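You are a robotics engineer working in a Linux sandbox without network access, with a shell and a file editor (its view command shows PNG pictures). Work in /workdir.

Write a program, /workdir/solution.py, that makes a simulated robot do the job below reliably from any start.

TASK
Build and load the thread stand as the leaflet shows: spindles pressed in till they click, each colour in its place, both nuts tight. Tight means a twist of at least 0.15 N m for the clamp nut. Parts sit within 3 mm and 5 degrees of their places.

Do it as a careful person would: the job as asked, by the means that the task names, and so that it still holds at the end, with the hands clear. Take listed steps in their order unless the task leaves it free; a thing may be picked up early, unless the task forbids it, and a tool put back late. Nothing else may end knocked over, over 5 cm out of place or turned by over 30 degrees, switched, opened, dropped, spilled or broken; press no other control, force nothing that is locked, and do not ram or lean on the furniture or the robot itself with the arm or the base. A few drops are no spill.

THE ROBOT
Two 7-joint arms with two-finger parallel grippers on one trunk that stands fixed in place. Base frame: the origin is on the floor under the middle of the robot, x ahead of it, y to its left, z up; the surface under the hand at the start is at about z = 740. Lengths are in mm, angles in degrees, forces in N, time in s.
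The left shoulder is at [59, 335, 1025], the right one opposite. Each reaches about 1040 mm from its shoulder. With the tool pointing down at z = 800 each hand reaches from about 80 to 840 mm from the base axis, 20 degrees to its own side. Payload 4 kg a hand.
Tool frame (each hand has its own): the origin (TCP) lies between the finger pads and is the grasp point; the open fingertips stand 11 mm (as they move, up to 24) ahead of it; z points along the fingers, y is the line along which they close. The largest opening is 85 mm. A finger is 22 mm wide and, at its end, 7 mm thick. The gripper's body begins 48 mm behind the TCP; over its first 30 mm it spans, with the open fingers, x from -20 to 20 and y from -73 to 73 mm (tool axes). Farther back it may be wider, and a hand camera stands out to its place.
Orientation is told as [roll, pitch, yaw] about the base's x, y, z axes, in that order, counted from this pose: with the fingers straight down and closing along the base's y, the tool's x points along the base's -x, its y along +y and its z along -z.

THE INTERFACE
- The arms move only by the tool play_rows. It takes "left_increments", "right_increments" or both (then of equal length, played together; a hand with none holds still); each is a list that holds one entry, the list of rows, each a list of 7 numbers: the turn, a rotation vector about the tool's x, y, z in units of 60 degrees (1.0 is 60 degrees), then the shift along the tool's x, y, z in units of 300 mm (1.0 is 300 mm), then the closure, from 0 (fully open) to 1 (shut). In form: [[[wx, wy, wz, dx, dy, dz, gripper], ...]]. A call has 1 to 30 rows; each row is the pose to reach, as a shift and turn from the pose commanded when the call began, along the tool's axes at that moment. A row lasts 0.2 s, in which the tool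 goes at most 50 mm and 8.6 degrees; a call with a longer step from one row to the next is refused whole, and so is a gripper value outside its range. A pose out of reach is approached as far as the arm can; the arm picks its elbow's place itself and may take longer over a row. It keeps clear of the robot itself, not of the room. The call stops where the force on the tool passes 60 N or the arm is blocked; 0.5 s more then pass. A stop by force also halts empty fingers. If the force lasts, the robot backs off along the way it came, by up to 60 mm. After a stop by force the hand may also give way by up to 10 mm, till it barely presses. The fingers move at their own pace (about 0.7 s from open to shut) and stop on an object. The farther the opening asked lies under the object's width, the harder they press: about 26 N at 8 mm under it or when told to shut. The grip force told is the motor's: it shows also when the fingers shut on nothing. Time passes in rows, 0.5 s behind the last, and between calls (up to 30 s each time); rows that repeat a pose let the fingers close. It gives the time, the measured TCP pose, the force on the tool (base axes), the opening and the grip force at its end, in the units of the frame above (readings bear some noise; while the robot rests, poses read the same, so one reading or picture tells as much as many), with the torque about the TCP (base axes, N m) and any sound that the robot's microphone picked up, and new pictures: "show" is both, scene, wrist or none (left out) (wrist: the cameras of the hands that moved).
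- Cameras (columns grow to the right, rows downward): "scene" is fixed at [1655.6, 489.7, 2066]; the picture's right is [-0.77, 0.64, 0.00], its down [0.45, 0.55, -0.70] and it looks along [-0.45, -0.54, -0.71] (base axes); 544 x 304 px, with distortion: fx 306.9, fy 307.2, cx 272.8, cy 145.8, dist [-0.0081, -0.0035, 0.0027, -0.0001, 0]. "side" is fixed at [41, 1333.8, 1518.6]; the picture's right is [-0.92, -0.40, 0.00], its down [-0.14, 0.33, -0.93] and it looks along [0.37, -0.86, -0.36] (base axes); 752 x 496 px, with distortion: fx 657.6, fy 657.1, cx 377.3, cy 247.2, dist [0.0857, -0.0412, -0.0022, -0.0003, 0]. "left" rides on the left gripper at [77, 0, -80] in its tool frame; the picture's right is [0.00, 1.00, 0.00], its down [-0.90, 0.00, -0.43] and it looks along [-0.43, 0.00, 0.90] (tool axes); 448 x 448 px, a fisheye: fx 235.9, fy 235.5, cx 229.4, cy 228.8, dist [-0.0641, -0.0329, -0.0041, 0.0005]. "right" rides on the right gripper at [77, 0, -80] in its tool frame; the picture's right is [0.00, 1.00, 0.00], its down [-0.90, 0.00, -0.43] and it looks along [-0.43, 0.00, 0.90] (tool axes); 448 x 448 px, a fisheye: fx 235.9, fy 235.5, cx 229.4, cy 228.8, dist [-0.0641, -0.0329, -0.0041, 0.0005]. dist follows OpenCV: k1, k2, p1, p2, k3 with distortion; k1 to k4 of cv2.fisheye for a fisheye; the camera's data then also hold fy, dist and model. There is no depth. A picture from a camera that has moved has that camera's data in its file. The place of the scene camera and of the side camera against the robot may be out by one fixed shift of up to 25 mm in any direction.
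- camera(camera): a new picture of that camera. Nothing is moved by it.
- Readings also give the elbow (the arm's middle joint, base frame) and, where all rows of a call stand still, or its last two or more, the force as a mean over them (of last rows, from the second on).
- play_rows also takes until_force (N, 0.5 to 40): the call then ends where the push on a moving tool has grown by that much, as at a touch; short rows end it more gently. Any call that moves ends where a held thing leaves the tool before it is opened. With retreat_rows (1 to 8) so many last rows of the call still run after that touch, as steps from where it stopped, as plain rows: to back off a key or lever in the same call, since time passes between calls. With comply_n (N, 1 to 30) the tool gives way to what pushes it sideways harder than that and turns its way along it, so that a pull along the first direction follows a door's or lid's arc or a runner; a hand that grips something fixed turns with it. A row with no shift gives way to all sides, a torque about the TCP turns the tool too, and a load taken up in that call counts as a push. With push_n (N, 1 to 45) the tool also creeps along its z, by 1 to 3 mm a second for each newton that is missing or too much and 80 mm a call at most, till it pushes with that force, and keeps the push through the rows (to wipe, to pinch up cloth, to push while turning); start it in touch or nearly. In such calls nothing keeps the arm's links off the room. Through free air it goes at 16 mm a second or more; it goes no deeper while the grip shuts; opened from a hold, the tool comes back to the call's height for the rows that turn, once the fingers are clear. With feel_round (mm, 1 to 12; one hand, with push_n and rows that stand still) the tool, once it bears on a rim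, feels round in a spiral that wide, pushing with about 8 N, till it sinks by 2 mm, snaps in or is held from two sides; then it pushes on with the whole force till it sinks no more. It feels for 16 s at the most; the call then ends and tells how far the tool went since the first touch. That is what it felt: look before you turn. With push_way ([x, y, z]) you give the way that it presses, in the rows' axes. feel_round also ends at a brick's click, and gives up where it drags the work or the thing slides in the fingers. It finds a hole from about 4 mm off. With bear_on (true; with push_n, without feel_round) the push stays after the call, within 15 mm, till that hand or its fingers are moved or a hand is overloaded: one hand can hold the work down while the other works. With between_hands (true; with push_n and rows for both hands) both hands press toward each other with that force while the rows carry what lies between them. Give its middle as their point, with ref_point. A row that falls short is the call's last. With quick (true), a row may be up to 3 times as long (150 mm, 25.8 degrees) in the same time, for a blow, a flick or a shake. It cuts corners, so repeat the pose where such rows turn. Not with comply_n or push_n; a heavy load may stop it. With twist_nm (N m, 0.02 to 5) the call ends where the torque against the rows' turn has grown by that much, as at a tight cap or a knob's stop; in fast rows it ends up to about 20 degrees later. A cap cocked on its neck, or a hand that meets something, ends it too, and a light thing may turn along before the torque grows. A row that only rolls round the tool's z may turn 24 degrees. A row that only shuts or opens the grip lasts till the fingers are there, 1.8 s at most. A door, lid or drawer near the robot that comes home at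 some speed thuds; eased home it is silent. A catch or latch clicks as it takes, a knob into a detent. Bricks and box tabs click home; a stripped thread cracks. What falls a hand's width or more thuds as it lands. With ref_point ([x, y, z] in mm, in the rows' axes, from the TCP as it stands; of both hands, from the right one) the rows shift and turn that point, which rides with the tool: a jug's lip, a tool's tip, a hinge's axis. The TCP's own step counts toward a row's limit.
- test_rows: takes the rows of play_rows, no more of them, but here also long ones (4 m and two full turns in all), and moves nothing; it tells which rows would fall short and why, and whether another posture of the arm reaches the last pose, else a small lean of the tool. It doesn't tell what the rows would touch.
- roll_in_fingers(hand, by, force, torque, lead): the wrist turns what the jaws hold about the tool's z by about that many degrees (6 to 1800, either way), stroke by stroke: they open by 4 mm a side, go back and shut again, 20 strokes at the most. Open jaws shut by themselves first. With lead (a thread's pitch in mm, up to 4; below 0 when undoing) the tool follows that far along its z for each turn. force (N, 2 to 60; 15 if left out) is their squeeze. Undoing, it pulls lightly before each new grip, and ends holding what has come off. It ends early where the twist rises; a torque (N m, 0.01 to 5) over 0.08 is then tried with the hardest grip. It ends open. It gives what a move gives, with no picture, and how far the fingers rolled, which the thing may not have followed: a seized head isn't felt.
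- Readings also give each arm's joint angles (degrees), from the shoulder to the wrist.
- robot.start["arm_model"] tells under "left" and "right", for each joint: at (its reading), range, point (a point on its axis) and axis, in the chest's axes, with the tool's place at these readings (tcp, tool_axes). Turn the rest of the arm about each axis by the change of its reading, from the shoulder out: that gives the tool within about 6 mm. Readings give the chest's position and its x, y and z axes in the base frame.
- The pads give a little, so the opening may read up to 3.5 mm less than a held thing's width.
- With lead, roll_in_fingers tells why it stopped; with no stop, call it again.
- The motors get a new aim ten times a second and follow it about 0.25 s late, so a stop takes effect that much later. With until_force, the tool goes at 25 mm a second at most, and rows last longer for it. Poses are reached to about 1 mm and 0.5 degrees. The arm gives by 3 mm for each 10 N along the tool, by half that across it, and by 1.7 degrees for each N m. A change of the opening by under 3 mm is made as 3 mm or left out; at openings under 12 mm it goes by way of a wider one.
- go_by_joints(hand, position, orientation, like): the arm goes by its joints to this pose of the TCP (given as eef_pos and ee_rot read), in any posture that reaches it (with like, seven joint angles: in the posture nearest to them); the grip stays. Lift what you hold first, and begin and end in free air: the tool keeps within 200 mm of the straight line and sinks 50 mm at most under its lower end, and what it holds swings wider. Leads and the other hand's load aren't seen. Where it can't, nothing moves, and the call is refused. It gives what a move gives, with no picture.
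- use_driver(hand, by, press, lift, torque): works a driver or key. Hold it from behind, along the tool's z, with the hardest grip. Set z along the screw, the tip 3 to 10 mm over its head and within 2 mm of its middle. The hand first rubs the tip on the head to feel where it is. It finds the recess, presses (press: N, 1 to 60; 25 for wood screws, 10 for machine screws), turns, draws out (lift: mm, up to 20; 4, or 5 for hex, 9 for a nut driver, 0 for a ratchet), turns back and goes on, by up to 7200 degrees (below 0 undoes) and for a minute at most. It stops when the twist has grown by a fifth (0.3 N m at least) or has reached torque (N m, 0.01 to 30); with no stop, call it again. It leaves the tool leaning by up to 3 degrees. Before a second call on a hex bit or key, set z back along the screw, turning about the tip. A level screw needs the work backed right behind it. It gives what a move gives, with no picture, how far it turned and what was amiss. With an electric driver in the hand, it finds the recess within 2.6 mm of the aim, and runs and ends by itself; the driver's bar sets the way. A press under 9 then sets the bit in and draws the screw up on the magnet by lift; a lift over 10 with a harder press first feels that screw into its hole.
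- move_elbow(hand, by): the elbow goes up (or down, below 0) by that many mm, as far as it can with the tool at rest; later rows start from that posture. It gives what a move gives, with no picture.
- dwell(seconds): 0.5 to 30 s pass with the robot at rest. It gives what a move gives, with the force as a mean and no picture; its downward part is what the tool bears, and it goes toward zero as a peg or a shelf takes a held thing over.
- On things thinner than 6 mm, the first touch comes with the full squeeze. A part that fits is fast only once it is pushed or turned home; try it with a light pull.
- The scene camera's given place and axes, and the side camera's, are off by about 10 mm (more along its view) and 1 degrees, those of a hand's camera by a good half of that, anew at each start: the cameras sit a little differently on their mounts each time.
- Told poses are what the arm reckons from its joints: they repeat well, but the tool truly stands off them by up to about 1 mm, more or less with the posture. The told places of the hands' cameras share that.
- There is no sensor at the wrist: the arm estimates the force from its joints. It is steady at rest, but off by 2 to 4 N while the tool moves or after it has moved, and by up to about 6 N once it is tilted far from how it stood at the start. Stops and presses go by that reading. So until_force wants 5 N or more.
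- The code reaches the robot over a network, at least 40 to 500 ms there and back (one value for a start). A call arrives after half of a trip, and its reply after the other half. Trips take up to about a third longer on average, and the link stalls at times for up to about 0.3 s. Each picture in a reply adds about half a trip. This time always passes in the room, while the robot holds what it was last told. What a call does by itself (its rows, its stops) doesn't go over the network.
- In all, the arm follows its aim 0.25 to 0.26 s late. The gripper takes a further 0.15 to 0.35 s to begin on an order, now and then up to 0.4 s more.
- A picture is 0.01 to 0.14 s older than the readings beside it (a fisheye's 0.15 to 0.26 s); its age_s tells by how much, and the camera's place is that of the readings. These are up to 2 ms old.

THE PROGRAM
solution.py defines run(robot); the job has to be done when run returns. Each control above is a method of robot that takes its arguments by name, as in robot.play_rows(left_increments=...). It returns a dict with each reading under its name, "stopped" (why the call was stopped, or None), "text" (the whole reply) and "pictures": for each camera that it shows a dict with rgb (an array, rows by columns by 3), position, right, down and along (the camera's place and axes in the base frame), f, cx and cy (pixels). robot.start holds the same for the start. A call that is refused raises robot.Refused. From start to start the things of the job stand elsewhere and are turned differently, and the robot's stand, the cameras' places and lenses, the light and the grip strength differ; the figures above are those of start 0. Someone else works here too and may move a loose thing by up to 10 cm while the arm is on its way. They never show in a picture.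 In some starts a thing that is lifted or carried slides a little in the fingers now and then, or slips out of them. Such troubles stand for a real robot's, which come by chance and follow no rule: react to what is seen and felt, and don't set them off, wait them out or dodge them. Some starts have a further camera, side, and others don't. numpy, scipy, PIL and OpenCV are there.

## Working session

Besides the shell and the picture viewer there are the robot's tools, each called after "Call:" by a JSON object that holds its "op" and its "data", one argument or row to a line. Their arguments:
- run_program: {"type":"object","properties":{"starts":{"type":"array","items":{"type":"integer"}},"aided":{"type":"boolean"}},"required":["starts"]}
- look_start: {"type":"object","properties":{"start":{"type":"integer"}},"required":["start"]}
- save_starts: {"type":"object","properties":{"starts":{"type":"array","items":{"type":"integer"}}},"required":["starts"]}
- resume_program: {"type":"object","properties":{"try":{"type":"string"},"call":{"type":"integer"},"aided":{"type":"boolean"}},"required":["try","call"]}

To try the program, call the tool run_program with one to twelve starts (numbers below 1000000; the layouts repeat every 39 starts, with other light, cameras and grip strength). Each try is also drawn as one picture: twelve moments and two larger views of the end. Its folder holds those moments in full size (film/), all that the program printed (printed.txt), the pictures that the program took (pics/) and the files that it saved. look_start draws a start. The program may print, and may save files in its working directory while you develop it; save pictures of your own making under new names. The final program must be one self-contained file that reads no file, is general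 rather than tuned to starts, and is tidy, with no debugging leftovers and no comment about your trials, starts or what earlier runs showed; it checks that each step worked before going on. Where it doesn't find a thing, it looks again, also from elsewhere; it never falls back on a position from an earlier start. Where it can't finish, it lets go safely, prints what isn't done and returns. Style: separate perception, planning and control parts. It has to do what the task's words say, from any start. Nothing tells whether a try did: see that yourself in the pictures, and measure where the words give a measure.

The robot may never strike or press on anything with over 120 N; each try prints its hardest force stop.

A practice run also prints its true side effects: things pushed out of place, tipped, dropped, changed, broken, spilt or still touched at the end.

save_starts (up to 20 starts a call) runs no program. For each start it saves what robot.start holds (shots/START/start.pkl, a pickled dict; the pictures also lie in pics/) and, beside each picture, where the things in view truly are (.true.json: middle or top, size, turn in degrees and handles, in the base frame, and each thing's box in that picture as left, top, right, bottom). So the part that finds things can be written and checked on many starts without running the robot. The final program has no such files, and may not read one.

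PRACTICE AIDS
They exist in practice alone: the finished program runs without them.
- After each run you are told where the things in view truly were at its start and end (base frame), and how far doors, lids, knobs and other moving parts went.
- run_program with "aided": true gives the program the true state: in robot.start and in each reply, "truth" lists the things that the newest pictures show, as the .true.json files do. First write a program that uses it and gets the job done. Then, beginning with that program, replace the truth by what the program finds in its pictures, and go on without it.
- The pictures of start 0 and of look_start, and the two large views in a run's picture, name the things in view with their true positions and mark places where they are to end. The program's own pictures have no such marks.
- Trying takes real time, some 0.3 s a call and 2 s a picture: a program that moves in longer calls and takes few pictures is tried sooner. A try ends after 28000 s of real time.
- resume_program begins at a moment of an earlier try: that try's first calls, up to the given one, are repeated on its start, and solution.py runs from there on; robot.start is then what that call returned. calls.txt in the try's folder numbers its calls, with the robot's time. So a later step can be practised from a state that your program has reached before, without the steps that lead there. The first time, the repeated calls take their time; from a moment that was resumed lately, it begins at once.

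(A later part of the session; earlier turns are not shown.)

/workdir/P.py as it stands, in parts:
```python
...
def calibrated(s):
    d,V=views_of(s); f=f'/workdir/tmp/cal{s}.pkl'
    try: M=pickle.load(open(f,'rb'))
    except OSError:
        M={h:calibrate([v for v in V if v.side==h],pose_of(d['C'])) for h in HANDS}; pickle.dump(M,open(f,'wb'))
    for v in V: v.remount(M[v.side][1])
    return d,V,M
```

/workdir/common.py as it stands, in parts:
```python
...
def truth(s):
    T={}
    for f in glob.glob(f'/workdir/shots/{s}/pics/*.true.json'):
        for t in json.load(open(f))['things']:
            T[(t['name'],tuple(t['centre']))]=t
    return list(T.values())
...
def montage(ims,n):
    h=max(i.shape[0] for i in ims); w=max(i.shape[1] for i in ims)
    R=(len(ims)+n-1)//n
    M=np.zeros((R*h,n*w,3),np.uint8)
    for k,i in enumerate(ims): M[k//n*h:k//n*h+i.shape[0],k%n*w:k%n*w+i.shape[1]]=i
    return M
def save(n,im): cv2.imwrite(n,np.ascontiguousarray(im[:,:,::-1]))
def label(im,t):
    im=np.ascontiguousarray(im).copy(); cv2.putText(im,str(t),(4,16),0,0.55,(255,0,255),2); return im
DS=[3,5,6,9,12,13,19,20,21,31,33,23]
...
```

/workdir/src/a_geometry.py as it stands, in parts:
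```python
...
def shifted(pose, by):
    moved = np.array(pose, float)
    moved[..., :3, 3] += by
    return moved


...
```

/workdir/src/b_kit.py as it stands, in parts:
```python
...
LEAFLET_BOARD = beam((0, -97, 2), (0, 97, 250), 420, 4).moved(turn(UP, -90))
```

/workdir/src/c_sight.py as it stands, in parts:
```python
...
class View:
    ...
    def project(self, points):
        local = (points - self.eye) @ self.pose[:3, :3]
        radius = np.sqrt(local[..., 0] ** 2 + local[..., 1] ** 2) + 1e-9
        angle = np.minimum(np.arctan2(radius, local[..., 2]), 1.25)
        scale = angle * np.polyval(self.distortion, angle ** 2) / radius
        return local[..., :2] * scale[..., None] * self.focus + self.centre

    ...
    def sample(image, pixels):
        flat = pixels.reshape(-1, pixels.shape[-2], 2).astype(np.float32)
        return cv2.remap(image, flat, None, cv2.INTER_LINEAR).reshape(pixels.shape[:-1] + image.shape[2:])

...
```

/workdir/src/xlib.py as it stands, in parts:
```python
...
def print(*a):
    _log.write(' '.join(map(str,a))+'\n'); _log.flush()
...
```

```bash
cd /workdir && cat src/d_motion.py src/f_arm.py
```

```text
# ======================================================================================
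# Planning
# ======================================================================================

class Terrain:
    """The height of everything on the table as seen from above, in cells of a millimetre."""
    CORNER, CELLS = np.array([100, -800]), (1100, 1600)
    SKY = 2000.0

    def __init__(self, solids=(), under=None):
        self.heights = np.zeros(self.CELLS, np.float32) if under is None else under.heights.copy()
        self._widened = {0: self.heights}
        for solid in solids:
            cells = self._cells(solid.corners())
            (x0, y0), (x1, y1) = cells.min(0), cells.max(0) + 1
            starts = grid(np.arange(x0, x1) + self.CORNER[0], np.arange(y0, y1) + self.CORNER[1], [self.SKY])
            window = self.heights[x0:x1, y0:y1]
            np.maximum(window, self.SKY - solid.entry(starts, -UP).reshape(window.shape), out=window)

    def _cells(self, points):
        return np.clip((points[..., :2] - self.CORNER + 0.5).astype(int), 0, np.subtract(self.CELLS, 1))

    def height(self, points, reach=0):
        """The greatest height within reach of each point."""
        reach = int(round(reach))
        if reach not in self._widened:
            shape = cv2.MORPH_ELLIPSE if reach < 7 else cv2.MORPH_RECT
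            self._widened[reach] = cv2.dilate(self.heights, cv2.getStructuringElement(shape, (2 * reach + 1,) * 2))
        cells = self._cells(points)
        return self._widened[reach][cells[..., 0], cells[..., 1]]

    def room(self, poses, shape, care=1.0):
        """How far a shape could still sink from each pose, with its margins scaled by care."""
        room = np.full(len(poses), np.inf)
        for points, beside, under in shape:
            placed = points @ poses[:, :3, :3].transpose(0, 2, 1) + poses[:, None, :3, 3]
            gaps = placed[..., 2] - self.height(placed, care * beside)
            room = np.minimum(room, gaps.min(1) - care * under)
        return room


class ArmModel:
    """The kinematics of one arm, from the robot's own description of it."""
    SWIVELS = (0, 15, 30, 45, -15, -30)
    LOWEST_ELBOW = 1080.0

    def __init__(self, start, hand):
        told = start["arm_model"][hand]
        chest = pose_of(start["chest position"], np.transpose(start["chest axes"]))
        self.side = 1 if hand == "left" else -1
        self.at, self.limits = np.array(told["at"]), np.array(told["range"])
        self.points = apply(chest, told["point"])
        self.axes = unit(np.array(told["axis"]) @ chest[:3, :3].T)
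        self.tool = chest @ pose_of(told["tcp"], np.transpose(told["tool_axes"]))
        self.shoulder, elbow, wrist = self.points[[1, 3, 5]]
        self.upper, self.fore = norm(elbow - self.shoulder), norm(wrist - elbow)
        self.hand = norm(self.tool[:3, 3] - wrist)
        chain = self._chain(elbow, wrist, self.tool)
        self.signs = np.r_[1, np.sign(dot(chain[1:8], self.axes)), 1][:, None]
        self.offsets = self.at - self._twists(chain * self.signs)

    def _chain(self, elbow, wrist, tool):
        """The seven joint axes up to their signs, between a fixed and a tool-borne direction."""
        upper, fore, ahead = unit(elbow - self.shoulder), unit(wrist - elbow), tool[..., :3, 2]
        links = [X, self.axes[0], unit(cross(self.axes[0], upper)), upper,
                 unit(cross(upper, fore)), fore, unit(cross(fore, ahead)), ahead,
                 tool[..., :3, 0]]
        return np.stack(np.broadcast_arrays(*links), axis=-2)

    @staticmethod
    def _twists(chain):
        return angle_about(chain[..., 1:8, :], chain[..., :7, :], chain[..., 2:, :])

    def forward(self, joints):
        """The tool's pose, and a point on each joint's axis and that axis."""
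        motion, points, axes = np.eye(4), [], []
        for point, axis, change in zip(self.points, self.axes, joints - self.at):
            points.append(apply(motion, point))
            axes.append(motion[:3, :3] @ axis)
            motion = motion @ turn_about(point, axis, change)
        return motion @ self.tool, np.array(points), np.array(axes)

    def settle(self, joints, tool, steps=3):
        """The joints nearest to the given ones that put the tool at a pose, as the robot finds them."""
        for _ in range(steps):
            now, points, axes = self.forward(joints)
            jacobian = np.vstack([cross(axes, now[:3, 3] - points).T / 1000, axes.T])
            miss = np.r_[(tool - now)[:3, 3] / 1000, np.radians(turn_vector(tool @ inverse(now)))]
            joints = joints + np.degrees(np.linalg.pinv(jacobian) @ miss)
        return joints

    def spare(self, joints):
        """How many degrees the tightest joint has left, before a limit or a stretched posture."""
        left = np.minimum(joints - self.limits[:, 0], self.limits[:, 1] - joints).min(-1)
        return np.minimum.reduce([left, joints[..., 3] - 16, np.abs(joints[..., 5]) - 12])

    def can_follow(self, joints, poses):
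        """Whether the arm gets through the poses within its limits and with its elbow high."""
        for pose in poses:
            before, joints = joints, self.settle(joints, pose, steps=2)
            if (self.spare(joints) < min(3, self.spare(before) - 1) or np.abs(joints - before).max() > 40
                    or self.forward(joints)[1][3, 2] < self.LOWEST_ELBOW):
                return False
        return True

    def postures(self, tools, swivel):
        """Joints and elbow heights for tool poses, with the elbow swung outward by swivel."""
        wrist = tools[..., :3, 3] - self.hand * tools[..., :3, 2]
        span, line = norm(wrist - self.shoulder)[..., None], unit(wrist - self.shoulder)
        along = (self.upper ** 2 - self.fore ** 2 + span ** 2) / (2 * span)
        outward = unit(cross(UP, line))
        angle = np.radians(swivel)
        bend = np.cos(angle) * cross(line, outward) + np.sin(angle) * self.side * outward
        elbow = self.shoulder + along * line + np.sqrt(np.maximum(self.upper ** 2 - along ** 2, 1)) * bend
        joints = self._twists(self._chain(elbow, wrist, tools) * self.signs) + self.offsets
        return (joints + 180) % 360 - 180, elbow[..., 2]

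    def solve(self, tools, rise=0.0, swivels=SWIVELS):
        """For each pose the best joints and their cost, which is infinite out of reach.

        With rise, the arm must also be able to lift the tool straight up by that much.
        """
        best, cost = np.zeros((len(tools), 7)), np.full(len(tools), np.inf)
        for swivel in swivels:
            joints, height = self.postures(tools, swivel)
            spare = self.spare(joints)
            if np.any(rise):
                above, _ = self.postures(shifted(tools, np.multiply.outer(rise, UP)), swivel)
                spare = np.minimum(spare, self.spare(above))
                spare[np.abs(above - joints).max(-1) > 60] = 0
            value = abs(swivel - 7) / 40 + np.maximum(24 - spare, 0) / 8
            value[(spare < 5) | (height < self.LOWEST_ELBOW + 40)] = np.inf
            better = value < cost
            best[better], cost[better] = joints[better], value[better]
        return best, cost


def in_steps(poses, shift=40.0, angle=7.5, roll=20.0):
    """The poses that follow the first, thinned out or filled in to steps of at most these sizes."""
    def size(start, end):
        rotation = turn_vector(inverse(start) @ end)
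        is_roll = norm(rotation[:2]) < 0.02 and norm((end - start)[:3, 3]) < 3
        return max(norm((end - start)[:3, 3]) / shift, norm(rotation) / (roll if is_roll else angle))

    steps = []
    for start, end in zip(poses, poses[1:]):
        count = max(1, int(np.ceil(size(start, end) - 1e-6)))
        steps += [blend(start, end, (i + 1) / count) for i in range(count)]
    return steps


def way_over(poses, shape, terrain):
    """The poses raised so that the shape clears the terrain, with a lift before and a descent after."""
    poses = np.array(poses)
    heights = poses[:, 2, 3]
    needed = heights - terrain.room(poses, shape, care=2.0)
    if norm(poses[-1, :2, 3] - poses[0, :2, 3]) < 12 and angle_between(poses[0, :3, :3].T, poses[-1, :3, :3].T).max() < 6:
        needed = heights - terrain.room(poses, shape, care=0.5)
    needed = np.maximum(ndimage.maximum_filter1d(needed, 3), heights)
    level = np.minimum(np.maximum.accumulate(needed), np.maximum.accumulate(needed[::-1])[::-1])
    raised = shifted(poses, np.outer(level - heights, UP))
    return [poses[0]] * bool(level[0] > heights[0]) + list(raised) + [poses[-1]] * bool(level[-1] > heights[-1])


def route(model, joints, start, goal, shape, terrain, then=()):
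    """Steps that take the tool over the terrain to the goal, or None if this posture leads nowhere.

    The arm must be able to go on from there through the poses in then.
    """
    joints = model.settle(joints, start)
    ends, costs = zip(*(model.solve(goal[None], swivels=[swivel]) for swivel in model.SWIVELS))
    ends, costs = np.vstack(ends), np.concatenate(costs)
    costs += np.abs(ends - joints).max(1) / 60
    for end in ends[np.argsort(costs)[:min(3, np.isfinite(costs).sum())]]:
        end = model.settle(end, goal)
        count = max(np.abs(end - joints).max() / 2, norm((goal - start)[:3, 3]) / 8, 2)
        shares = spread(0, 1, 1 / count)
        curved = np.array([model.forward(joints + share * (end - joints))[0] for share in shares])
        curved[0], curved[-1] = start, goal
        straight = curved.copy()
        straight[:, :3, 3] = start[:3, 3] + np.outer(shares, (goal - start)[:3, 3])
        for poses in (straight, curved):
            steps = in_steps(thinned(way_over(poses, shape, terrain)))
            if model.can_follow(joints, steps + in_steps([goal, *then])):
                return steps
    return None


def thinned(poses):
    """As few of the poses as still keep to their path."""
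    kept, passed = [poses[0]], []
    for pose, following in zip(poses[1:], poses[2:]):
        passed.append(pose)
        line = (following - kept[-1])[:3, 3]
        aside = norm(cross(np.array(passed)[:, :3, 3] - kept[-1][:3, 3], unit(line))).max()
        if norm(line) > 40 or aside > 1.5 or norm(turn_vector(inverse(kept[-1]) @ following)) > 7.5:
            kept.append(pose)
            passed = []
    return kept + [poses[-1]]


def viewpoint(model, joints, target, distance, terrain, sight=-UP, yaws=range(0, 360, 15)):
    """A tool pose that puts the camera at a distance from the target, looking along sight if it can."""
    outward = unit((target - model.shoulder) * (1, 1, 0))
    tools, costs = [], []
    for lean, extra, yaw in grid((0, 0.2, 0.4, 0.7), (0, 50, 100), yaws):
        ahead = unit(unit(sight) + lean * outward)
        tilt = turn(unit(cross(-UP, ahead)), angle_between(-UP, ahead))
        rotation = (tilt @ turn(UP, yaw))[:3, :3] @ TOOL_DOWN
        tools.append(pose_of(target - (distance + extra) * ahead - rotation @ LENS_IN_TOOL, rotation))
        costs.append(4 * lean + extra / 40)
    tools = np.array(tools)
    ends, effort = model.solve(tools)
    costs = costs + effort + np.abs(ends - joints).max(1) / 60
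    for index in np.argsort(costs)[:np.isfinite(costs).sum()]:
        if terrain.room(tools[[index]], hand_shape(FULL_GAP), care=2.0)[0] > 5:
            return tools[index]
    return None


# ======================================================================================
# Control
# ======================================================================================

class Setback(Exception):
    """A step did not go as planned; the job looks again and goes on from what it finds."""


class Arm:
    """One arm of the robot: its readings, its commanded pose and its elementary moves."""
    ROWS = 30

    def __init__(self, robot, hand):
        self.robot, self.hand = robot, hand
        self.model = ArmModel(robot.start, hand)
        self.reply = robot.start
        self.pose = self.measured
        self.opening = FULL_GAP

    def reading(self, name):
        return np.array(self.reply[f"{self.hand}_{name}"], float)

    @property
    def measured(self):
        rotation = Rotation.from_euler("xyz", self.reading("ee_rot"), degrees=True).as_matrix()
        return pose_of(self.reading("eef_pos"), rotation @ TOOL_DOWN)

    @property
    def joints(self):
        return self.reading("joint angles")

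    @property
    def gap(self):
        return float(self.reading("finger_gap"))

    def _row(self, pose):
        step = inverse(self.pose) @ pose
        closure = np.clip(1 - self.opening / FULL_GAP, 0, 1)
        return np.r_[turn_vector(step) / 60, step[:3, 3] / 300, closure].tolist()

    def play(self, steps, **options):
        """Goes through the steps. Returns whether it came to their end."""
        while steps:
            part, steps = steps[:self.ROWS], steps[self.ROWS:]
            rows = [self._row(pose) for pose in part]
            self.reply = self.robot.play_rows(**{f"{self.hand}_increments": [rows]}, **options)
            if self.reply["stopped"] or "push_n" in options or "out of reach" in self.reply["text"]:
                self.pose = self.measured
                return False
            in_free_air = not options and norm(self.reading("wrist_force")) < 5
            self.pose = blend(part[-1], self.measured, 0.3 * in_free_air)
        return True

    def move(self, *poses, pace=40.0, rest=0, **options):
        """Goes straight from pose to pose, at most pace mm in a row, and rests for some rows."""
        return self.play(in_steps([self.pose, *poses], pace) + [poses[-1]] * rest, **options)

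    def set_gap(self, opening):
        if opening != self.opening:
            self.opening = opening
            self.play([self.pose])

    def travel(self, goal, shape, terrain, then=()):
        """Goes over the terrain to the goal and comes to rest there."""
        steps = route(self.model, self.joints, self.pose, goal, shape, terrain, then)
        if steps is None:
            steps = self._change_posture(goal, shape, terrain, then)
        if not self.play(steps + [goal] * 2):
            raise Setback(f"the {self.hand} hand did not get there: {self.reply['stopped'] or 'out of reach'}")

    def _change_posture(self, goal, shape, terrain, then):
        """Swings the elbow, in free air, to where the way to the goal is open. Returns that way."""
        free = shifted(self.pose, max(0.0, 25 - terrain.room(self.pose[None], shape, care=2.0)[0]) * UP)
        for swivel in self.model.SWIVELS:
            joints, cost = self.model.solve(free[None], swivels=[swivel])
            if not np.isfinite(cost[0]) or np.abs(joints[0] - self.joints).max() > 120:
                continue
            if route(self.model, joints[0], free, goal, shape, terrain, then) and self.move(free):
                self._go_by_joints(free, self.model.settle(joints[0], free))
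                steps = route(self.model, self.joints, self.pose, goal, shape, terrain, then)
                if steps:
                    return steps
        raise Setback(f"the {self.hand} arm finds no way there")

    def _go_by_joints(self, pose, like):
        angles = Rotation.from_matrix(pose[:3, :3] @ TOOL_DOWN).as_euler("xyz", degrees=True)
        try:
            self.reply = self.robot.go_by_joints(hand=self.hand, position=pose[:3, 3].tolist(),
                                                 orientation=angles.tolist(), like=like.tolist())
        except self.robot.Refused:
            return
        self.pose = self.measured
```

```bash
cd /workdir && cat P.py t6.py common.py mock0.py src/e8.py; ls; ls runs; ls tmp | head -30
```

```text
# offline access to the program's parts
import sys,time
from common import *
exec(''.join(open('/workdir/src/'+f).read() for f in ('a_geometry.py','b_hand.py','b_kit.py','c_sight.py','d_motion.py')))
np.set_printoptions(precision=2,suppress=True,linewidth=200)
def views_of(s):
    d=data(s); bench=d['C']+grid(np.arange(-200,121,20),np.arange(-400,401,20),(-18,))
    V=[]
    for sh in d['shots']:
        v=View(sh['pic'],sh['tool'],sh['gap'],np.zeros(6),bench); v.tag=sh['tag']; v.side=sh['hand']; V.append(v)
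    return d,V
def draw(view,things,centre=None,r=40,size=240,txt=None):
    c=view.project(things[0].middle if centre is None else centre); k=size/(2*r)
    M=np.array([[k,0,size/2-k*c[0]],[0,k,size/2-k*c[1]]]); im=cv2.warpAffine(view.rgb,M,(size,size),flags=cv2.INTER_CUBIC)
    for t in things:
        p,_,_=outline(t.kind,apply(inverse(t.pose),view.eye),3.0)
        for u in (view.project(apply(t.pose,p))-c)*k+size/2: cv2.circle(im,(int(round(u[0])),int(round(u[1]))),1,(0,255,0),-1)
    return label(im,txt) if txt is not None else im
def calibrated(s):
    d,V=views_of(s); f=f'/workdir/tmp/cal{s}.pkl'
    try: M=pickle.load(open(f,'rb'))
    except OSError:
        M={h:calibrate([v for v in V if v.side==h],pose_of(d['C'])) for h in HANDS}; pickle.dump(M,open(f,'wb'))
    for v in V: v.remount(M[v.side][1])
    return d,V,M
from P import *
def tr(T,kind):
    n={'spindle':'cone spindle','bobbin':'spare bobbin','nut':'clamp nut','guide bar':'thread guide bar'}.get(kind.name,kind.name.replace('cone','mini cone'))
    return [t for t in T if t['name']==n]
res={}
for s in map(int,sys.argv[1:]):
    d,V,M=calibrated(s); C=d['C']; t=time.time(); T=truth(s)
    S=Search(V,C+[60,0,0],np.array((340,620)),5.0); fix=[]
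    for kind in (BASE,MAT,RACK,HOLDER,LEAFLET):
        fix.append(S.flat_thing(kind))
    print(s,'fixtures',round(time.time()-t,1),[(f.pose[:2,3]-C[:2]).round(1).tolist()+[round(float(f.support),2)] for f in fix]); t=time.time()
    S=Search(V,C+[10,0,0],np.array((260,590)),2.5); S.rule_out(fix[4].solids+fix[3].solids)
    block=[box((0,1200),(-900,900),(700,740))]+fix[1].solids+fix[2].solids+[q.moved(fix[0].pose) for q in BASE_FITTINGS]+fix[3].solids+[LEAFLET_BOARD.moved(pose_of(fix[4].pose[:3,3]))]+fix[0].solids+[b.moved(shifted(fix[3].pose,fix[3].pose[:3,:3]@p)) for p in HOLDER_PLACES for b in POST.solids]
    res[s]=[]; ok=[]
    for kind,n in [(BAR,1)]+[(c,1) for c in CONES if c.look!='pale']+[(CONES[4],1),(SPINDLE,6),(NUT,2),(BOBBIN,1)]:
        t1=time.time(); F=[S.flat_thing(BAR)] if kind is BAR else S.loose_things(kind,n,block); o=[]
        for k,f in enumerate(F[:n+2]):
            q=tr(T,kind); e=''
            if q:
                b=min(q,key=lambda t:norm(f.middle-t['centre'])); er=norm(f.middle-b['centre']); e='e%.1f t%+.0f'%(er,f.tilt-b['tilt']) if er<30 else 'FALSE'+str((f.middle-C).round().astype(int).tolist()).replace(' ','')
            else: e=str((f.middle-C).round().astype(int).tolist()).replace(' ','')+' t%.0f'%f.tilt
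            o.append(('|' if k==n else '')+'%.2f %s'%(f.support,e))
        for f in F[:n]:
            if f.support>0.5: S.rule_out(f.solids+([e.moved(f.pose) for e in EYELETS] if kind is BAR else [])); block+=f.solids; res[s].append((f.kind.name,f.pose,f.support))
        if kind in CONES and kind.look!='pale' or kind is BAR: ok.append(o[0] if o else 'NONE')
        else: print('  ',kind.name[:5],'; '.join(o),'(%.0fs)'%(time.time()-t1))
    print('   bar+cones','; '.join(ok),'time',round(time.time()-t,1))
    pickle.dump(res[s],open(f'tmp/found{s}.pkl','wb'))
import pickle,cv2,json,glob,numpy as np
def load(s): return pickle.load(open(f'/workdir/shots/{s}/start.pkl','rb'))
def truth(s):
    T={}
    for f in glob.glob(f'/workdir/shots/{s}/pics/*.true.json'):
        for t in json.load(open(f))['things']:
            T[(t['name'],tuple(t['centre']))]=t
    return list(T.values())
def project(cam,P):
    P=np.asarray(P,float); d=P-np.asarray(cam['position'])
    x=d@np.asarray(cam['right']); y=d@np.asarray(cam['down']); z=d@np.asarray(cam['along'])
    k=np.asarray(cam['dist'])
    if cam['model']=='fisheye':
        r=np.hypot(x,y)+1e-9; th=np.arctan2(r,z); t2=th*th
        td=th*(1+t2*(k[0]+t2*(k[1]+t2*(k[2]+t2*k[3]))))
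        u=td*x/r; v=td*y/r
        u=np.where(th>1.2,1e3,u)
    else:
        a=x/z;b=y/z;r2=a*a+b*b; g=1+r2*(k[0]+r2*(k[1]+r2*k[4]))
        u=a*g+2*k[2]*a*b+k[3]*(r2+2*a*a); v=b*g+k[2]*(r2+2*b*b)+2*k[3]*a*b
    return np.stack([u*cam['f']+cam['cx'],v*cam['fy']+cam['cy']],-1)
def ortho(cam,x0,x1,y0,y1,z,res=1.0):
    xs=np.arange(x1,x0,-res); ys=np.arange(y1,y0,-res)
    X,Y=np.meshgrid(xs,ys,indexing='ij')
    uv=project(cam,np.stack([X,Y,np.full_like(X,z)],-1)).astype(np.float32)
    return cv2.remap(np.ascontiguousarray(cam['rgb']),uv[...,0],uv[...,1],cv2.INTER_CUBIC)
def montage(ims,n):
    h=max(i.shape[0] for i in ims); w=max(i.shape[1] for i in ims)
    R=(len(ims)+n-1)//n
    M=np.zeros((R*h,n*w,3),np.uint8)
    for k,i in enumerate(ims): M[k//n*h:k//n*h+i.shape[0],k%n*w:k%n*w+i.shape[1]]=i
    return M
def save(n,im): cv2.imwrite(n,np.ascontiguousarray(im[:,:,::-1]))
def label(im,t):
    im=np.ascontiguousarray(im).copy(); cv2.putText(im,str(t),(4,16),0,0.55,(255,0,255),2); return im
DS=[3,5,6,9,12,13,19,20,21,31,33,23]
def data(s): return pickle.load(open(glob.glob(f'/workdir/runs/*_start{s}/data.pkl')[0],'rb'))
import sys,os,time
from common import *
os.chdir('/workdir/tmp'); sys.path.insert(0,'/workdir')
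import solution as S
class Robot:
    class Refused(Exception): pass
    def __init__(s,n):
        s.start=load(n); s.start['truth']=truth(n); s.o={k:v for k,v in s.start.items() if k!='pictures'}
        s.m={h:S.ArmModel(s.start,h) for h in S.HANDS}; s.q={h:np.array(s.o[h+'_joint angles']) for h in S.HANDS}; s.T={h:s.m[h].forward(s.q[h])[0] for h in S.HANDS}; s.o['time']=0; s.gbj=0
    def out(s,h):
        T=s.T[h]; s.o[h+'_eef_pos']=T[:3,3]; s.o[h+'_ee_rot']=S.Rotation.from_matrix(T[:3,:3]@S.TOOL_DOWN).as_euler('xyz',degrees=True); s.o[h+'_joint angles']=s.q[h]; s.o['text']=''; return dict(s.o)
    def play_rows(s,**kw):
        h='left' if 'left_increments' in kw else 'right'; T0=s.T[h]; rows=kw[h+'_increments'][0]; assert 1<=len(rows)<=30
        for r in rows:
            T=S.nudged(T0,np.r_[np.array(r[3:6])*300,np.array(r[:3])*60]); d=S.inverse(s.T[h])@T; v=S.turn_vector(d)
            assert S.norm(d[:3,3])<=50 and (S.norm(v)<=8.6 or S.norm(v[:2])<0.1),(d,v)
            s.T[h]=T; s.q[h]=s.m[h].settle(s.q[h],T); s.o['time']+=0.2
        s.o['time']+=0.7; return s.out(h)
    def go_by_joints(s,hand,position,orientation,like):
        s.q[hand]=np.array(like); s.T[hand]=s.m[hand].forward(s.q[hand])[0]; s.gbj+=1; return s.out(hand)
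    def camera(s,camera): return {'pictures':{camera:None}}
for n in map(int,sys.argv[1:]):
    r=Robot(n); t=time.time(); S.run(r); print(n,r.o['time'],r.gbj,time.time()-t)
import pickle,time
_log=open('log.txt','w')
def log(*a):
    _log.write(' '.join(map(str,a))+'\n'); _log.flush()
def run(robot):
    T=robot.start['truth']; t0=time.time()
    bar=[t for t in T if 'bar' in t['name']]; C=np.array(bar[0]['centre'])+[153,0,4]
    S=pose_of(C)
    lea=beam((0,0,-30),(0,230,270),440,6).moved(pose_of((125,205,0))@turn(UP,-90))
    terrain=Terrain([s.moved(S) for s in [box((-245,500),(-700,700),(-60,60)),box((40,90),(-335,-205),(0,155)),lea]])
    arms={h:Arm(robot,h) for h in HANDS}; shape=hand_shape(FULL_GAP); shots=[]
    def park(a):
        a.travel(pose_of((330,480*a.model.side,1100),(turn(UP,90*a.model.side))[:3,:3]@TOOL_DOWN),shape,terrain)
    def look(a,tag,target,dist,sight=-UP,yaws=range(0,360,15)):
        g=viewpoint(a.model,a.joints,C+target,dist,terrain,sight,yaws)
        if g is None: log(tag,'no view'); return
        try: a.travel(g,shape,terrain)
        except Setback as e: log(tag,e); return
        o=robot.camera(camera=a.hand)
        shots.append(dict(tag=tag,hand=a.hand,pic=o['pictures'][a.hand],truth=o.get('truth'),tool=a.measured,gap=a.gap))
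        log(tag,a.hand,a.reply['time'],round(time.time()-t0),g[:3,3].round(),(a.measured-g)[:3,3].round(1),a.joints.round(),a.reply['stopped'])
    park(arms['left'])
    for h in ('right','left'):
        a=arms[h]; s=a.model.side; out=unit((C-a.model.shoulder)*(1,1,0)); side=np.cross(UP,out)*s
        look(a,'cal0',(0,0,0),280,yaws=s*np.array([0,15,30]))
        look(a,'cal1',(0,0,0),210,-UP+0.25*out-0.55*side,yaws=s*np.array([45,60,75]))
        look(a,'cal2',(0,0,0),220,-UP+0.45*side,yaws=s*np.array([105,120,135]))
        look(a,'cal3',(0,0,0),190,-UP,yaws=s*np.array([165,180,195]))
        for k,(x,y) in enumerate([(130,200),(130,400),(-20,460),(-170,400),(-20,300),(-170,180)]):
            look(a,'sur%d'%k,(x,s*y,-18),310,yaws=s*np.arange(60,200,15))
        if h=='right': park(a)
    pickle.dump(dict(C=C,shots=shots,start=robot.start),open('data.pkl','wb'))
P.py
ba.py
cal0.pkl
cal12.pkl
cal12b.pkl
common.py
lg.sh
mock0.py
off.pkl
pics
runs
shots
show.py
solution.py
src
start0
t1.py
t10.py
t11.py
t2.py
t3.py
t4.py
t5.py
t6.py
t7.py
t8.py
t9.py
tmp
v
003_start0
004_start0
005_start0
006_start0
007_start0
008_start0
009_start0
010_start0
011_start0
012_start0
013_start12
013_start13
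013_start19
013_start20
013_start21
013_start23
013_start3
013_start31
013_start33
013_start5
013_start6
013_start9
cal12.pkl
cal13.pkl
cal19.pkl
cal20.pkl
cal21.pkl
cal23.pkl
cal3.pkl
cal31.pkl
cal33.pkl
cal5.pkl
cal6.pkl
cal9.pkl
data.pkl
found12.pkl
found13.pkl
found19.pkl
found20.pkl
found21.pkl
found23.pkl
found3.pkl
found31.pkl
found33.pkl
found5.pkl
found6.pkl
found9.pkl
log.txt
o1
o2
prof
```

View /workdir/start0/pics/000_side.png

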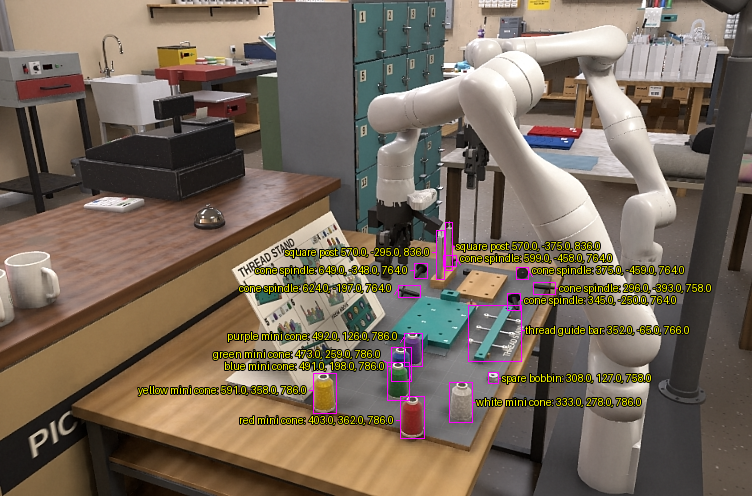

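```bash
cd /workdir && export OMP_NUM_THREADS=1 && cat > t12.py <<'E'
from P import *
ims=[]
for s in DS:
    d,V,M=calibrated(s); C=d['C']
    P=shifted(np.eye(4),C+(229,215,-18))@LEAFLET_BOARD.pose
    cen=P[:3,3]
    v=[v for v in V if v.side=='left' and v.tag in('sur0','sur1','cal0','cal1','sur4')]
    best=None
    for q in v:
        a=np.linspace(-210,210,520); b=np.linspace(160,-160,400)
        pts=cen+a[None,:,None]*np.array([0,-1,0])+b[:,None,None]*P[:3,2]
        px=q.project(pts); sc=q.sample(q.usable,px).mean()
        if best is None or sc>best[0]: best=(sc,q.sample(q.rgb,px))
    ims.append(label(best[1],s))
save('v/leaf.png',montage(ims,4))
E
timeout 300 python3 t12.py
```

```text
(no output)
```

View /workdir/v/leaf.png

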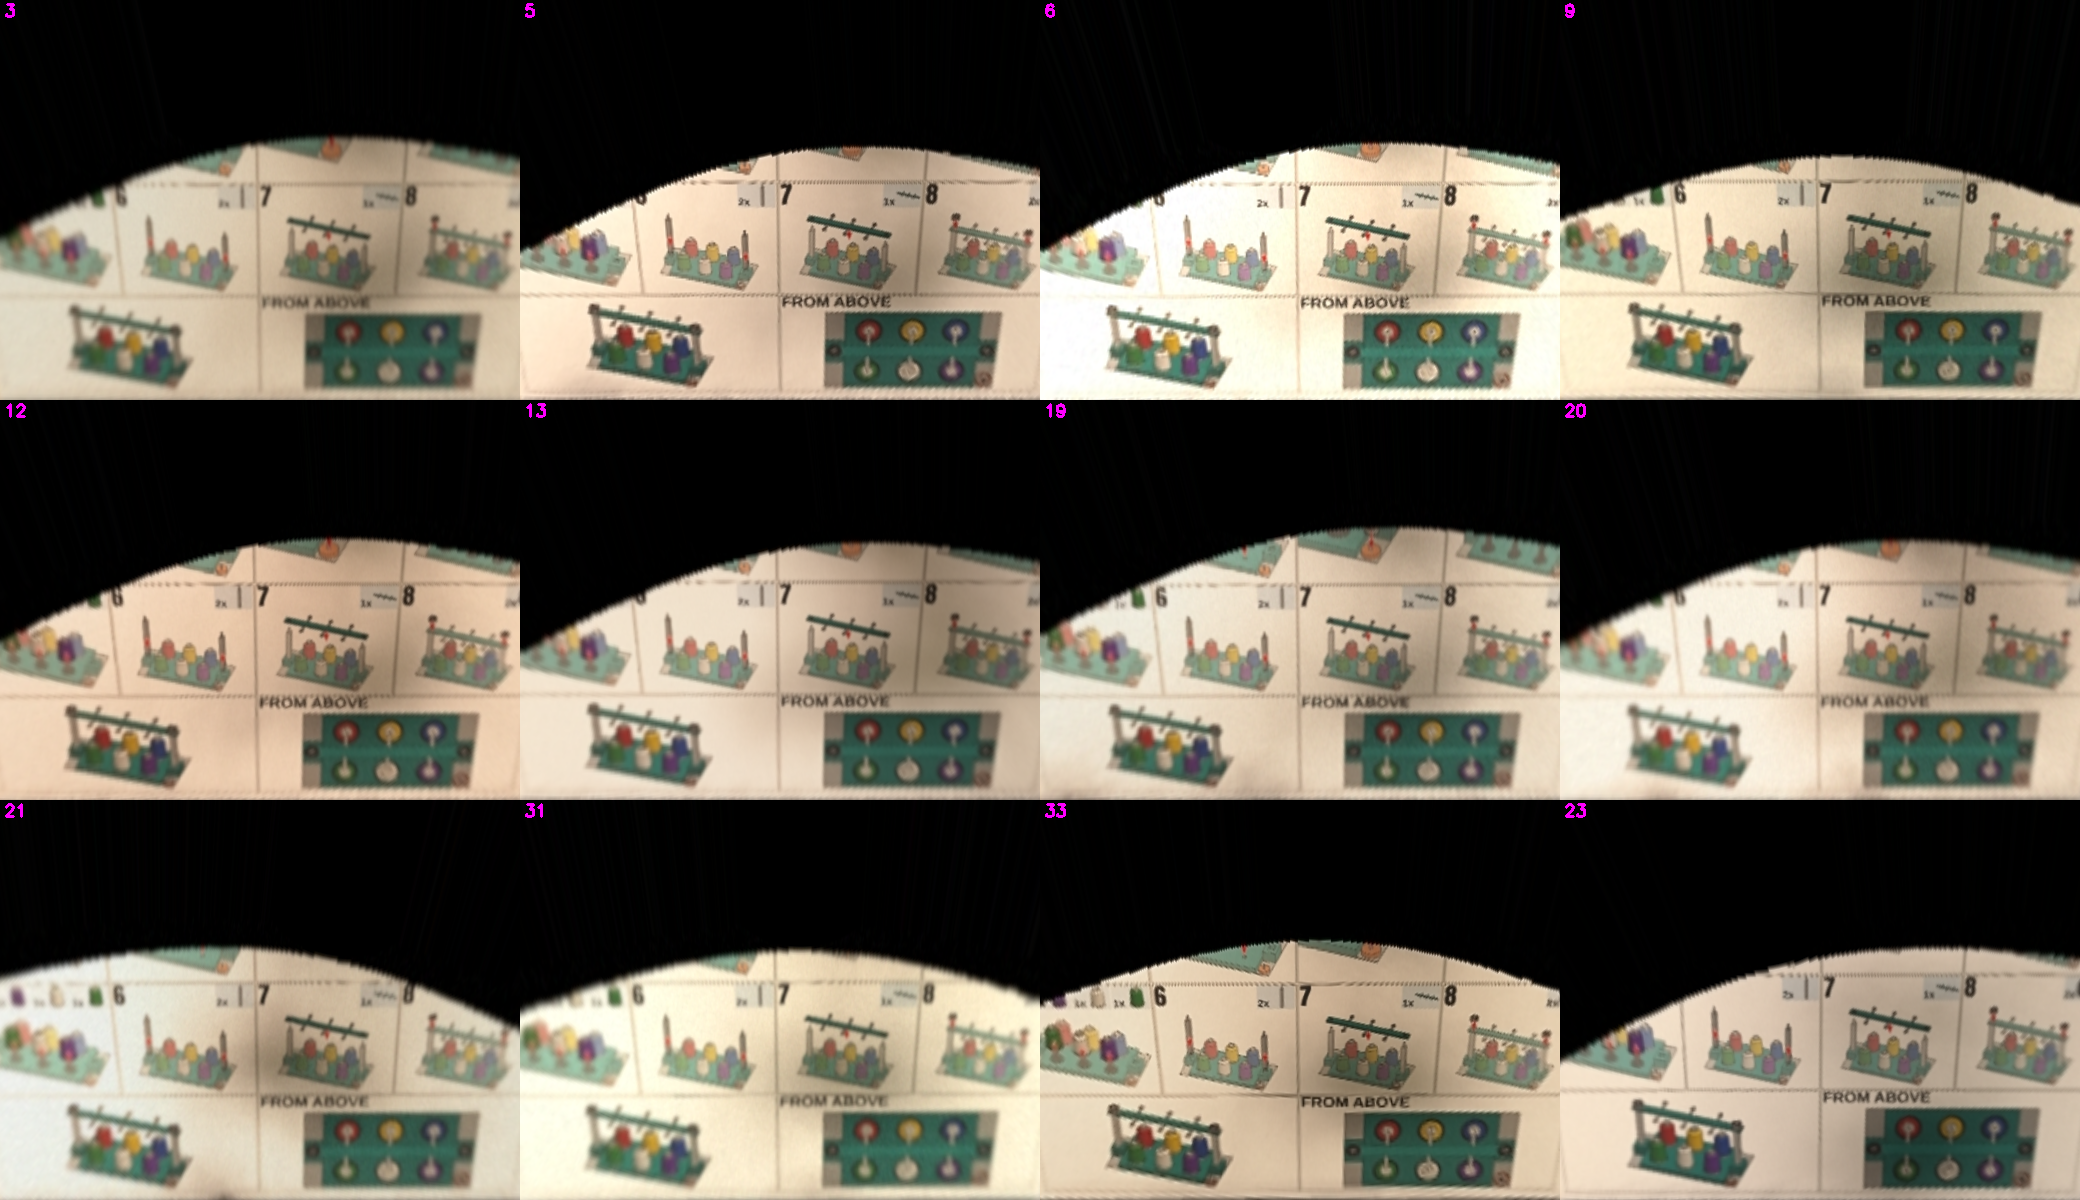

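```bash
cd /workdir && cat src/e5.py src/e6.py src/e7.py; sed -n 1,55p src/xlib.py; head -c 1500 runs/013_start3/log.txt; python3 -c "
from common import *
print(sorted(set(t['name'] for s in range(39) for t in truth(s))))
print(truth(0)[0])"
```

```text
def run(robot):
    x=X_(robot); h='right'; Z=np.array([0,0,1.]); x.g[h]=1
    o=np.array([545,7,768.]); p,R=x.cmd[h]
    x.move(h,p+[-3.6+1.5,-3.8+2.8,-8]); t=tr(x,'spindle',o)
    way=[float(v) for v in R.T@-Z]
    x.move(h,hold=4,push_n=25,push_way=way,feel_round=5); tr(x,'spindle',o)
    x.shot(h,'s6'); x.grip(h,30); x.move(h,p+[0,0,50]); tr(x,'spindle',o)
def down(x,h,p,force=8,step=3,**kw):
    return x.move(h,p,step=step,until_force=force,**kw)
def run(robot):
    x=X_(robot); Z=np.array([0,0,1.]); x.g['right']=0.65
    if 'arm_model' not in robot.start: robot.start['arm_model']=pickle.load(open('/workdir/shots/0/start.pkl','rb'))['arm_model']
    h='right'; x.move(h,x.cmd[h][0]+[-50,-100,100]); J(x,h,[400,-350,1000],rpy(0,0,-90))
    h='left'
    # cone
    x.grip(h,60); J(x,h,[403,362,900],rpy(0,0,90)); x.move(h,[403,362,752+38+tipz(38)],step=20); x.grip(h,0); x.move(h,[403,362,920]); x.shot(h,'c0')
    J(x,h,[545,7,920],rpy(0,0,90)); x.shot(h,'c1'); tr(x,'red',[545,7])
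    x.move(h,[545,7,774+38+tipz(38)+48]); x.shot(h,'c2'); tr(x,'red',[545,7])
    down(x,h,[545,7,774+38+tipz(38)-6],step=4); tr(x,'red',[545,7]); x.grip(h,50); x.move(h,[545,7,930]); x.shot(h,'c3'); tr(x,'red',[545,7])
    # bobbin
    x.grip(h,40); J(x,h,[308,127,860],rpy(0,0,0)); x.move(h,[308,127,754+tipz(21)],step=20); x.grip(h,0); x.move(h,[308,127,880]); x.shot(h,'b0')
    J(x,h,[449,-192.5,880],rpy(0,0,0)); x.shot(h,'b1'); x.move(h,[449,-192.5,780+tipz(21)]); x.shot(h,'b2'); tr(x,'bobbin',[449,-192])
    down(x,h,[449,-192.5,758+tipz(21)]); tr(x,'bobbin',[449,-192]); x.grip(h,32); x.move(h,[449,-192.5,880]); x.shot(h,'b3'); tr(x,'bobbin',[449,-192])
    J(x,h,[330,400,1050],rpy(0,0,90))
    h='right'
    for y0,y1 in ((-295,63),(-375,-193)):
        x.grip(h,40); J(x,h,[570,y0,1000],rpy(0,0,-90)); x.move(h,[570,y0,905],step=20); x.grip(h,0); x.move(h,[570,y0,1020])
        J(x,h,[505,y1,1020],rpy(0,0,-90)); x.move(h,[505,y1,945]); tr(x,'post',[505,y1]); down(x,h,[505,y1,900],force=12); tr(x,'post',[505,y1]); x.grip(h,40); x.move(h,[505,y1,1000])
    x.grip(h,45); J(x,h,[352,-101,1000],rpy(0,0,-90)); x.move(h,[352,-101,850]); x.shot(h,'r0'); x.move(h,[352,-101,758+tipz(22)],step=20); x.grip(h,0); x.move(h,[352,-101,990]); x.shot(h,'r1')
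    z=906-4+tipz(22)
    x.move(h,[505,-101,990]); x.move(h,[505,-101,z+25]); x.shot(h,'r2'); tr(x,'bar',[505,-65]); down(x,h,[505,-101,z-5]); tr(x,'bar',[505,-65]); x.grip(h,45); x.move(h,[505,-101,1000]); x.shot(h,'r3'); tr(x,'bar',[505,-65])
    x.grip(h,40); J(x,h,[524,-413,1000],rpy(0,0,-90)); x.move(h,[524,-413,850]); x.shot(h,'n0'); x.move(h,[524,-413,755+tipz(26)],step=20); x.grip(h,0); x.move(h,[524,-413,1000]); x.shot(h,'n1')
    x.move(h,[505,-193,1000]); z=925+3+tipz(26); x.move(h,[505,-193,z+8]); x.shot(h,'n2')
    down(x,h,[505,-193,z-12],force=6,step=2); x.shot(h,'n3')
    for k in range(4):
        x.last=robot.roll_in_fingers(hand=h,by=1800,lead=0.8,torque=0.25); x.sync(h); x.rep(h,'roll'); x.shot(h,'n%d'%(4+k))
        if 'twist' in x.last['text'] and 'rose' in x.last['text']: break
def down(x,h,p,force=8,step=3,**kw):
    return x.move(h,p,step=step,until_force=force,**kw)
def run(robot):
    x=X_(robot); Z=np.array([0,0,1.]); x.g['right']=0.53; x.g['left']=0
    if 'arm_model' not in robot.start: robot.start['arm_model']=pickle.load(open('/workdir/shots/0/start.pkl','rb'))['arm_model']
    h='right'
    J(x,h,[524,-413,1000],rpy(0,0,0)); x.move(h,[524,-413,850]); x.shot(h,'n0'); print([t for t in x.truth if 'nut' in t['name']]); x.move(h,[524,-413,754+tipz(26)],step=20); x.grip(h,0); x.move(h,[524,-413,1050]); x.shot(h,'n1')
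    J(x,h,[450,-60,1080],zrot(90,60,-90)); x.grip('left',85)
    J(x,'left',[450,120,1050],zrot(-90,60,-90)); x.move("left",[450,15,1050]); x.shot('left','u0'); x.move('left',[450,150,1050]); J(x,'left',[400,350,1080],rpy(0,0,90))
    J(x,h,[505,-193,1020],rpy(0,0,-90)); z=925+2+tipz(26); x.move(h,[505,-193,z+8]); x.shot(h,'n2'); print([t for t in x.truth if 'nut' in t['name']])
    down(x,h,[505,-193,z-12],force=6,step=2); x.shot(h,'n3'); print([t for t in x.truth if 'nut' in t['name']])
    for k in range(3):
        x.last=robot.roll_in_fingers(hand=h,by=1800,lead=0.8,torque=0.25); x.sync(h); x.rep(h,'roll'); x.shot(h,'n%d'%(4+k)); print([t for t in x.truth if 'nut' in t['name']])
        if x.last['stopped']: break
import numpy as np, pickle, cv2
from scipy.spatial.transform import Rotation as Rot
R0=np.diag([-1.,1,-1])
def rpy(r,p,y): return Rot.from_euler('xyz',[r,p,y],degrees=True).as_matrix()@R0
def torpy(R): return Rot.from_matrix(R@R0).as_euler('xyz',degrees=True)
def zrot(az,tilt,roll):
    return Rot.from_rotvec(np.radians(tilt)*np.array([np.sin(np.radians(az)),-np.cos(np.radians(az)),0])).as_matrix()@rpy(0,0,roll)
_log=open('log.txt','w')
def print(*a):
    _log.write(' '.join(map(str,a))+'\n'); _log.flush()
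class X_:
    def __init__(s,robot):
        s.r=robot; s.last=robot.start; s.g={'left':0,'right':0}; s.n=0
        s.cmd={h:s.pose(h) for h in s.g}
    def pose(s,h): return np.array(s.last[h+'_eef_pos']),rpy(*s.last[h+'_ee_rot'])
    def sync(s,h): s.cmd[h]=s.pose(h)
    def rep(s,h,tag=''):
        o=s.last
        print(tag,'t',o['time'],h,o[h+'_eef_pos'],o[h+'_ee_rot'],'F',o[h+'_wrist_force'],'T',o[h+'_torque'],'gap',o[h+'_finger_gap'],o[h+'_grasp_force'],'stop',o['stopped'])
        extra=[l for l in o['text'].split('\n') if not l.startswith(('left_','right_','time','chest')) and 'joints allow' not in l]
        if extra: print('    >>',extra)
    def move(s,h,p=None,R=None,g=None,step=45,ang=8,nmin=1,hold=0,**kw):
        p0,Ra=s.cmd[h]
        p=p0 if p is None else np.array(p,float); R=Ra if R is None else R
        if g is not None: s.g[h]=g
        rv=Rot.from_matrix(Ra.T@R).as_rotvec()
        n=int(max(nmin,np.ceil(np.linalg.norm(p-p0)/step),np.ceil(np.degrees(np.linalg.norm(rv))/ang)))
        P=[(p0+(p-p0)*i/n,Ra@Rot.from_rotvec(rv*i/n).as_matrix()) for i in range(1,n+1)]
        P+= [P[-1]]*hold
        while P:
            pc,Rc=s.cmd[h]; Q,P=P[:30],P[30:]
            rows=[list(map(float,np.r_[np.degrees(Rot.from_matrix(Rc.T@r).as_rotvec())/60,Rc.T@(q-pc)/300,s.g[h]])) for q,r in Q]
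            s.last=s.r.play_rows(**{h+'_increments':[rows]},**kw)
            s.cmd[h]=Q[-1]
            if s.last['stopped'] or 'push_n' in kw or 'out of reach' in s.last['text']: s.sync(h); break
        s.rep(h,'move')
        return s.last
    def grip(s,h,gap):
        return s.move(h,g=float(np.clip(1-gap/85,0,1)))
    def joints(s,h,p,R,**kw):
        s.last=s.r.go_by_joints(hand=h,position=list(map(float,p)),orientation=list(map(float,torpy(R))),**kw); s.sync(h); s.rep(h,'joints')
    def shot(s,cam,name=None):
        o=s.r.camera(camera=cam); s.truth=o.get('truth')
        pic=o['pictures'][cam]; s.n+=1
        pickle.dump({'pic':pic,'truth':s.truth,'o':{k:v for k,v in s.last.items() if k!='pictures'}},open((name or 'shot%03d'%s.n)+'.pkl','wb'))
        return pic
def tipz(gap): return 11+np.sqrt(57.15**2-(gap/2-4.9)**2)-43.9
def sph(az,tilt): return np.array([np.cos(np.radians(az))*np.sin(np.radians(tilt)),np.sin(np.radians(az))*np.sin(np.radians(tilt)),np.cos(np.radians(tilt))])
def gpose(o,a,y,beta,s,d,w,e=0):
    b=np.radians(beta); y=unit(y-a*(a@y)); at=np.array([np.sin(b),0,-np.cos(b)]); yt=np.array([0,1.,0])
    R=np.stack([a,y,np.cross(a,y)],1)@np.stack([at,yt,np.cross(at,yt)],1).T
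    return o+s*a-R@np.array([e,0,tipz(w)-d]),R
def tr(x,name,near):
    T=[t for t in x.last['truth'] if name in t['name']]
    t=min(T,key=lambda t:np.linalg.norm(np.array(t['centre'][:2])-near[:2])); print('   TRUTH',t['name'],t['centre'],t['yaw'],t['tilt']); return t
cal0 right 14.8 23 [ 572. -104.  970.] [ 0.  -0.4 -0.3] [ 14.  39. -19.  67.  12.  76. 118.] None
cal1 right 17.3 28 [ 557. -240.  930.] [ 0.  -0.5  0.1] [-23.  40. -26.  84. -16.  65. 129.] None
cal2 right 20.9 35 [453. -86. 919.] [-0.5 -0.3  0.5] [51. 32.  6. 93. 23. 63. 18.] None
cal3 right 23.8 44 [431. -85. 880.] [-0.1  0.1 -0.3] [ 40.  29.  10. 101.  -6.  50. -12.] None
sur0 right 26.1 50 [ 561. -245.  982.] [-0.2 -0.9 -0.3] [ 22.  30.  21.  79. -11.  72. -15.] None
sur1 right 28.2 55 [ 561. -445.  982.] [-0.3  0.2  0.2] [ -0.  31.  22.  77. -12.  74.   8.] None
sur2 right 30.3 61 [ 411. -505.  982.] [-0.7  0.4  0. ] [ -8.  15.  24. 102.  -7.  64.  19.] None
sur3 right 33.3 67 [ 281. -519.  982.] [-0.3  0.4 -0.1] [-20.   2.  21. 118.  -0.  60.  87.] None
sur4 right 35.4 74 [ 446. -432.  982.] [-0.1  0.6 -0.2] [ -5.  16.  13. 100.  -4.  64.  79.] None
sur5 right 37.9 79 [ 355. -319.  982.] [-0.2 -0.4  0.2] [  2.   3.   0. 117.  -0.  60. 103.] None
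cal0 left 44.3 89 [572. -27. 970.] [ 0.3  0.4 -0.8] [ 27.  49. -22.  47.  17.  86. 107.] None
cal1 left 46.6 93 [585.  69. 889.] [ 0.1 -0.1  0.6] [ -6.  53. -35.  71.  -4.  63. 120.] None
cal2 left 50.5 100 [444. -36. 915.] [ 0.6 -0.1  0.4] [60. 40.  6. 78. 21. 69. 11.] None
cal3 left 54.0 106 [431. -45. 880.] [-0.2  0.2  0.1] [ 51.  38.  10.  84.  -7.  58. -24.] None
sur0 left 56.4 112 [561. 115. 982.] [-0.3 -0.2  0. ] [ 33.  35.  18.  70. -11.  76. -30.] None
sur1 left 58.7 117 [561. 315. 982.] [-0.6  0.2 -0.7] [ 14.  29.  21['blue mini cone', 'cone spindle', 'green mini cone', 'purple mini cone', 'red mini cone', 'spare bobbin', 'square post', 'thread guide bar', 'white mini cone', 'yellow mini cone']
{'name': 'red mini cone', 'centre': [403.0, 362.0, 786.0], 'size': [44.0, 42.0, 68.0], 'yaw': -179.0, 'tilt': 0, 'foot_top_z': [752.0, 820.0], 'box': [328, 98, 377, 138]}
```

```bash
cd /workdir && ls runs/012_start0 runs/011_start0; cut -c1-420 runs/012_start0/printed.txt | head -40; cut -c1-200 runs/012_start0/calls.txt | tail -22
```

```text
runs/011_start0:
b0.pkl
b1.pkl
b2.pkl
b3.pkl
c0.pkl
c1.pkl
c2.pkl
c3.pkl
calls.txt
film
film.png
log.txt
n0.pkl
n1.pkl
n2.pkl
n3.pkl
n4.pkl
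n5.pkl
n6.pkl
n7.pkl
pics
printed.txt
r0.pkl
r1.pkl
r2.pkl
r3.pkl
solution.py

runs/012_start0:
calls.txt
film
film.png
log.txt
n0.pkl
n1.pkl
n2.pkl
n3.pkl
n4.pkl
n5.pkl
n6.pkl
pics
printed.txt
solution.py
u0.pkl
100 184.1 s play_rows
101 186.2 s play_rows
102 186.3 s camera
103 193.0 s play_rows
104 195.0 s play_rows
105 196.5 s play_rows
106 202.2 s play_rows
107 203.3 s play_rows
108 203.4 s camera
109 204.6 s play_rows
110 210.0 s play_rows
111 212.5 s play_rows
112 213.4 s play_rows
113 213.5 s camera
114 216.1 s play_rows
115 216.2 s camera
116 281.7 s roll_in_fingers
117 281.8 s camera
118 340.8 s roll_in_fingers
119 340.9 s camera
120 392.7 s roll_in_fingers
121 392.8 s camera
```

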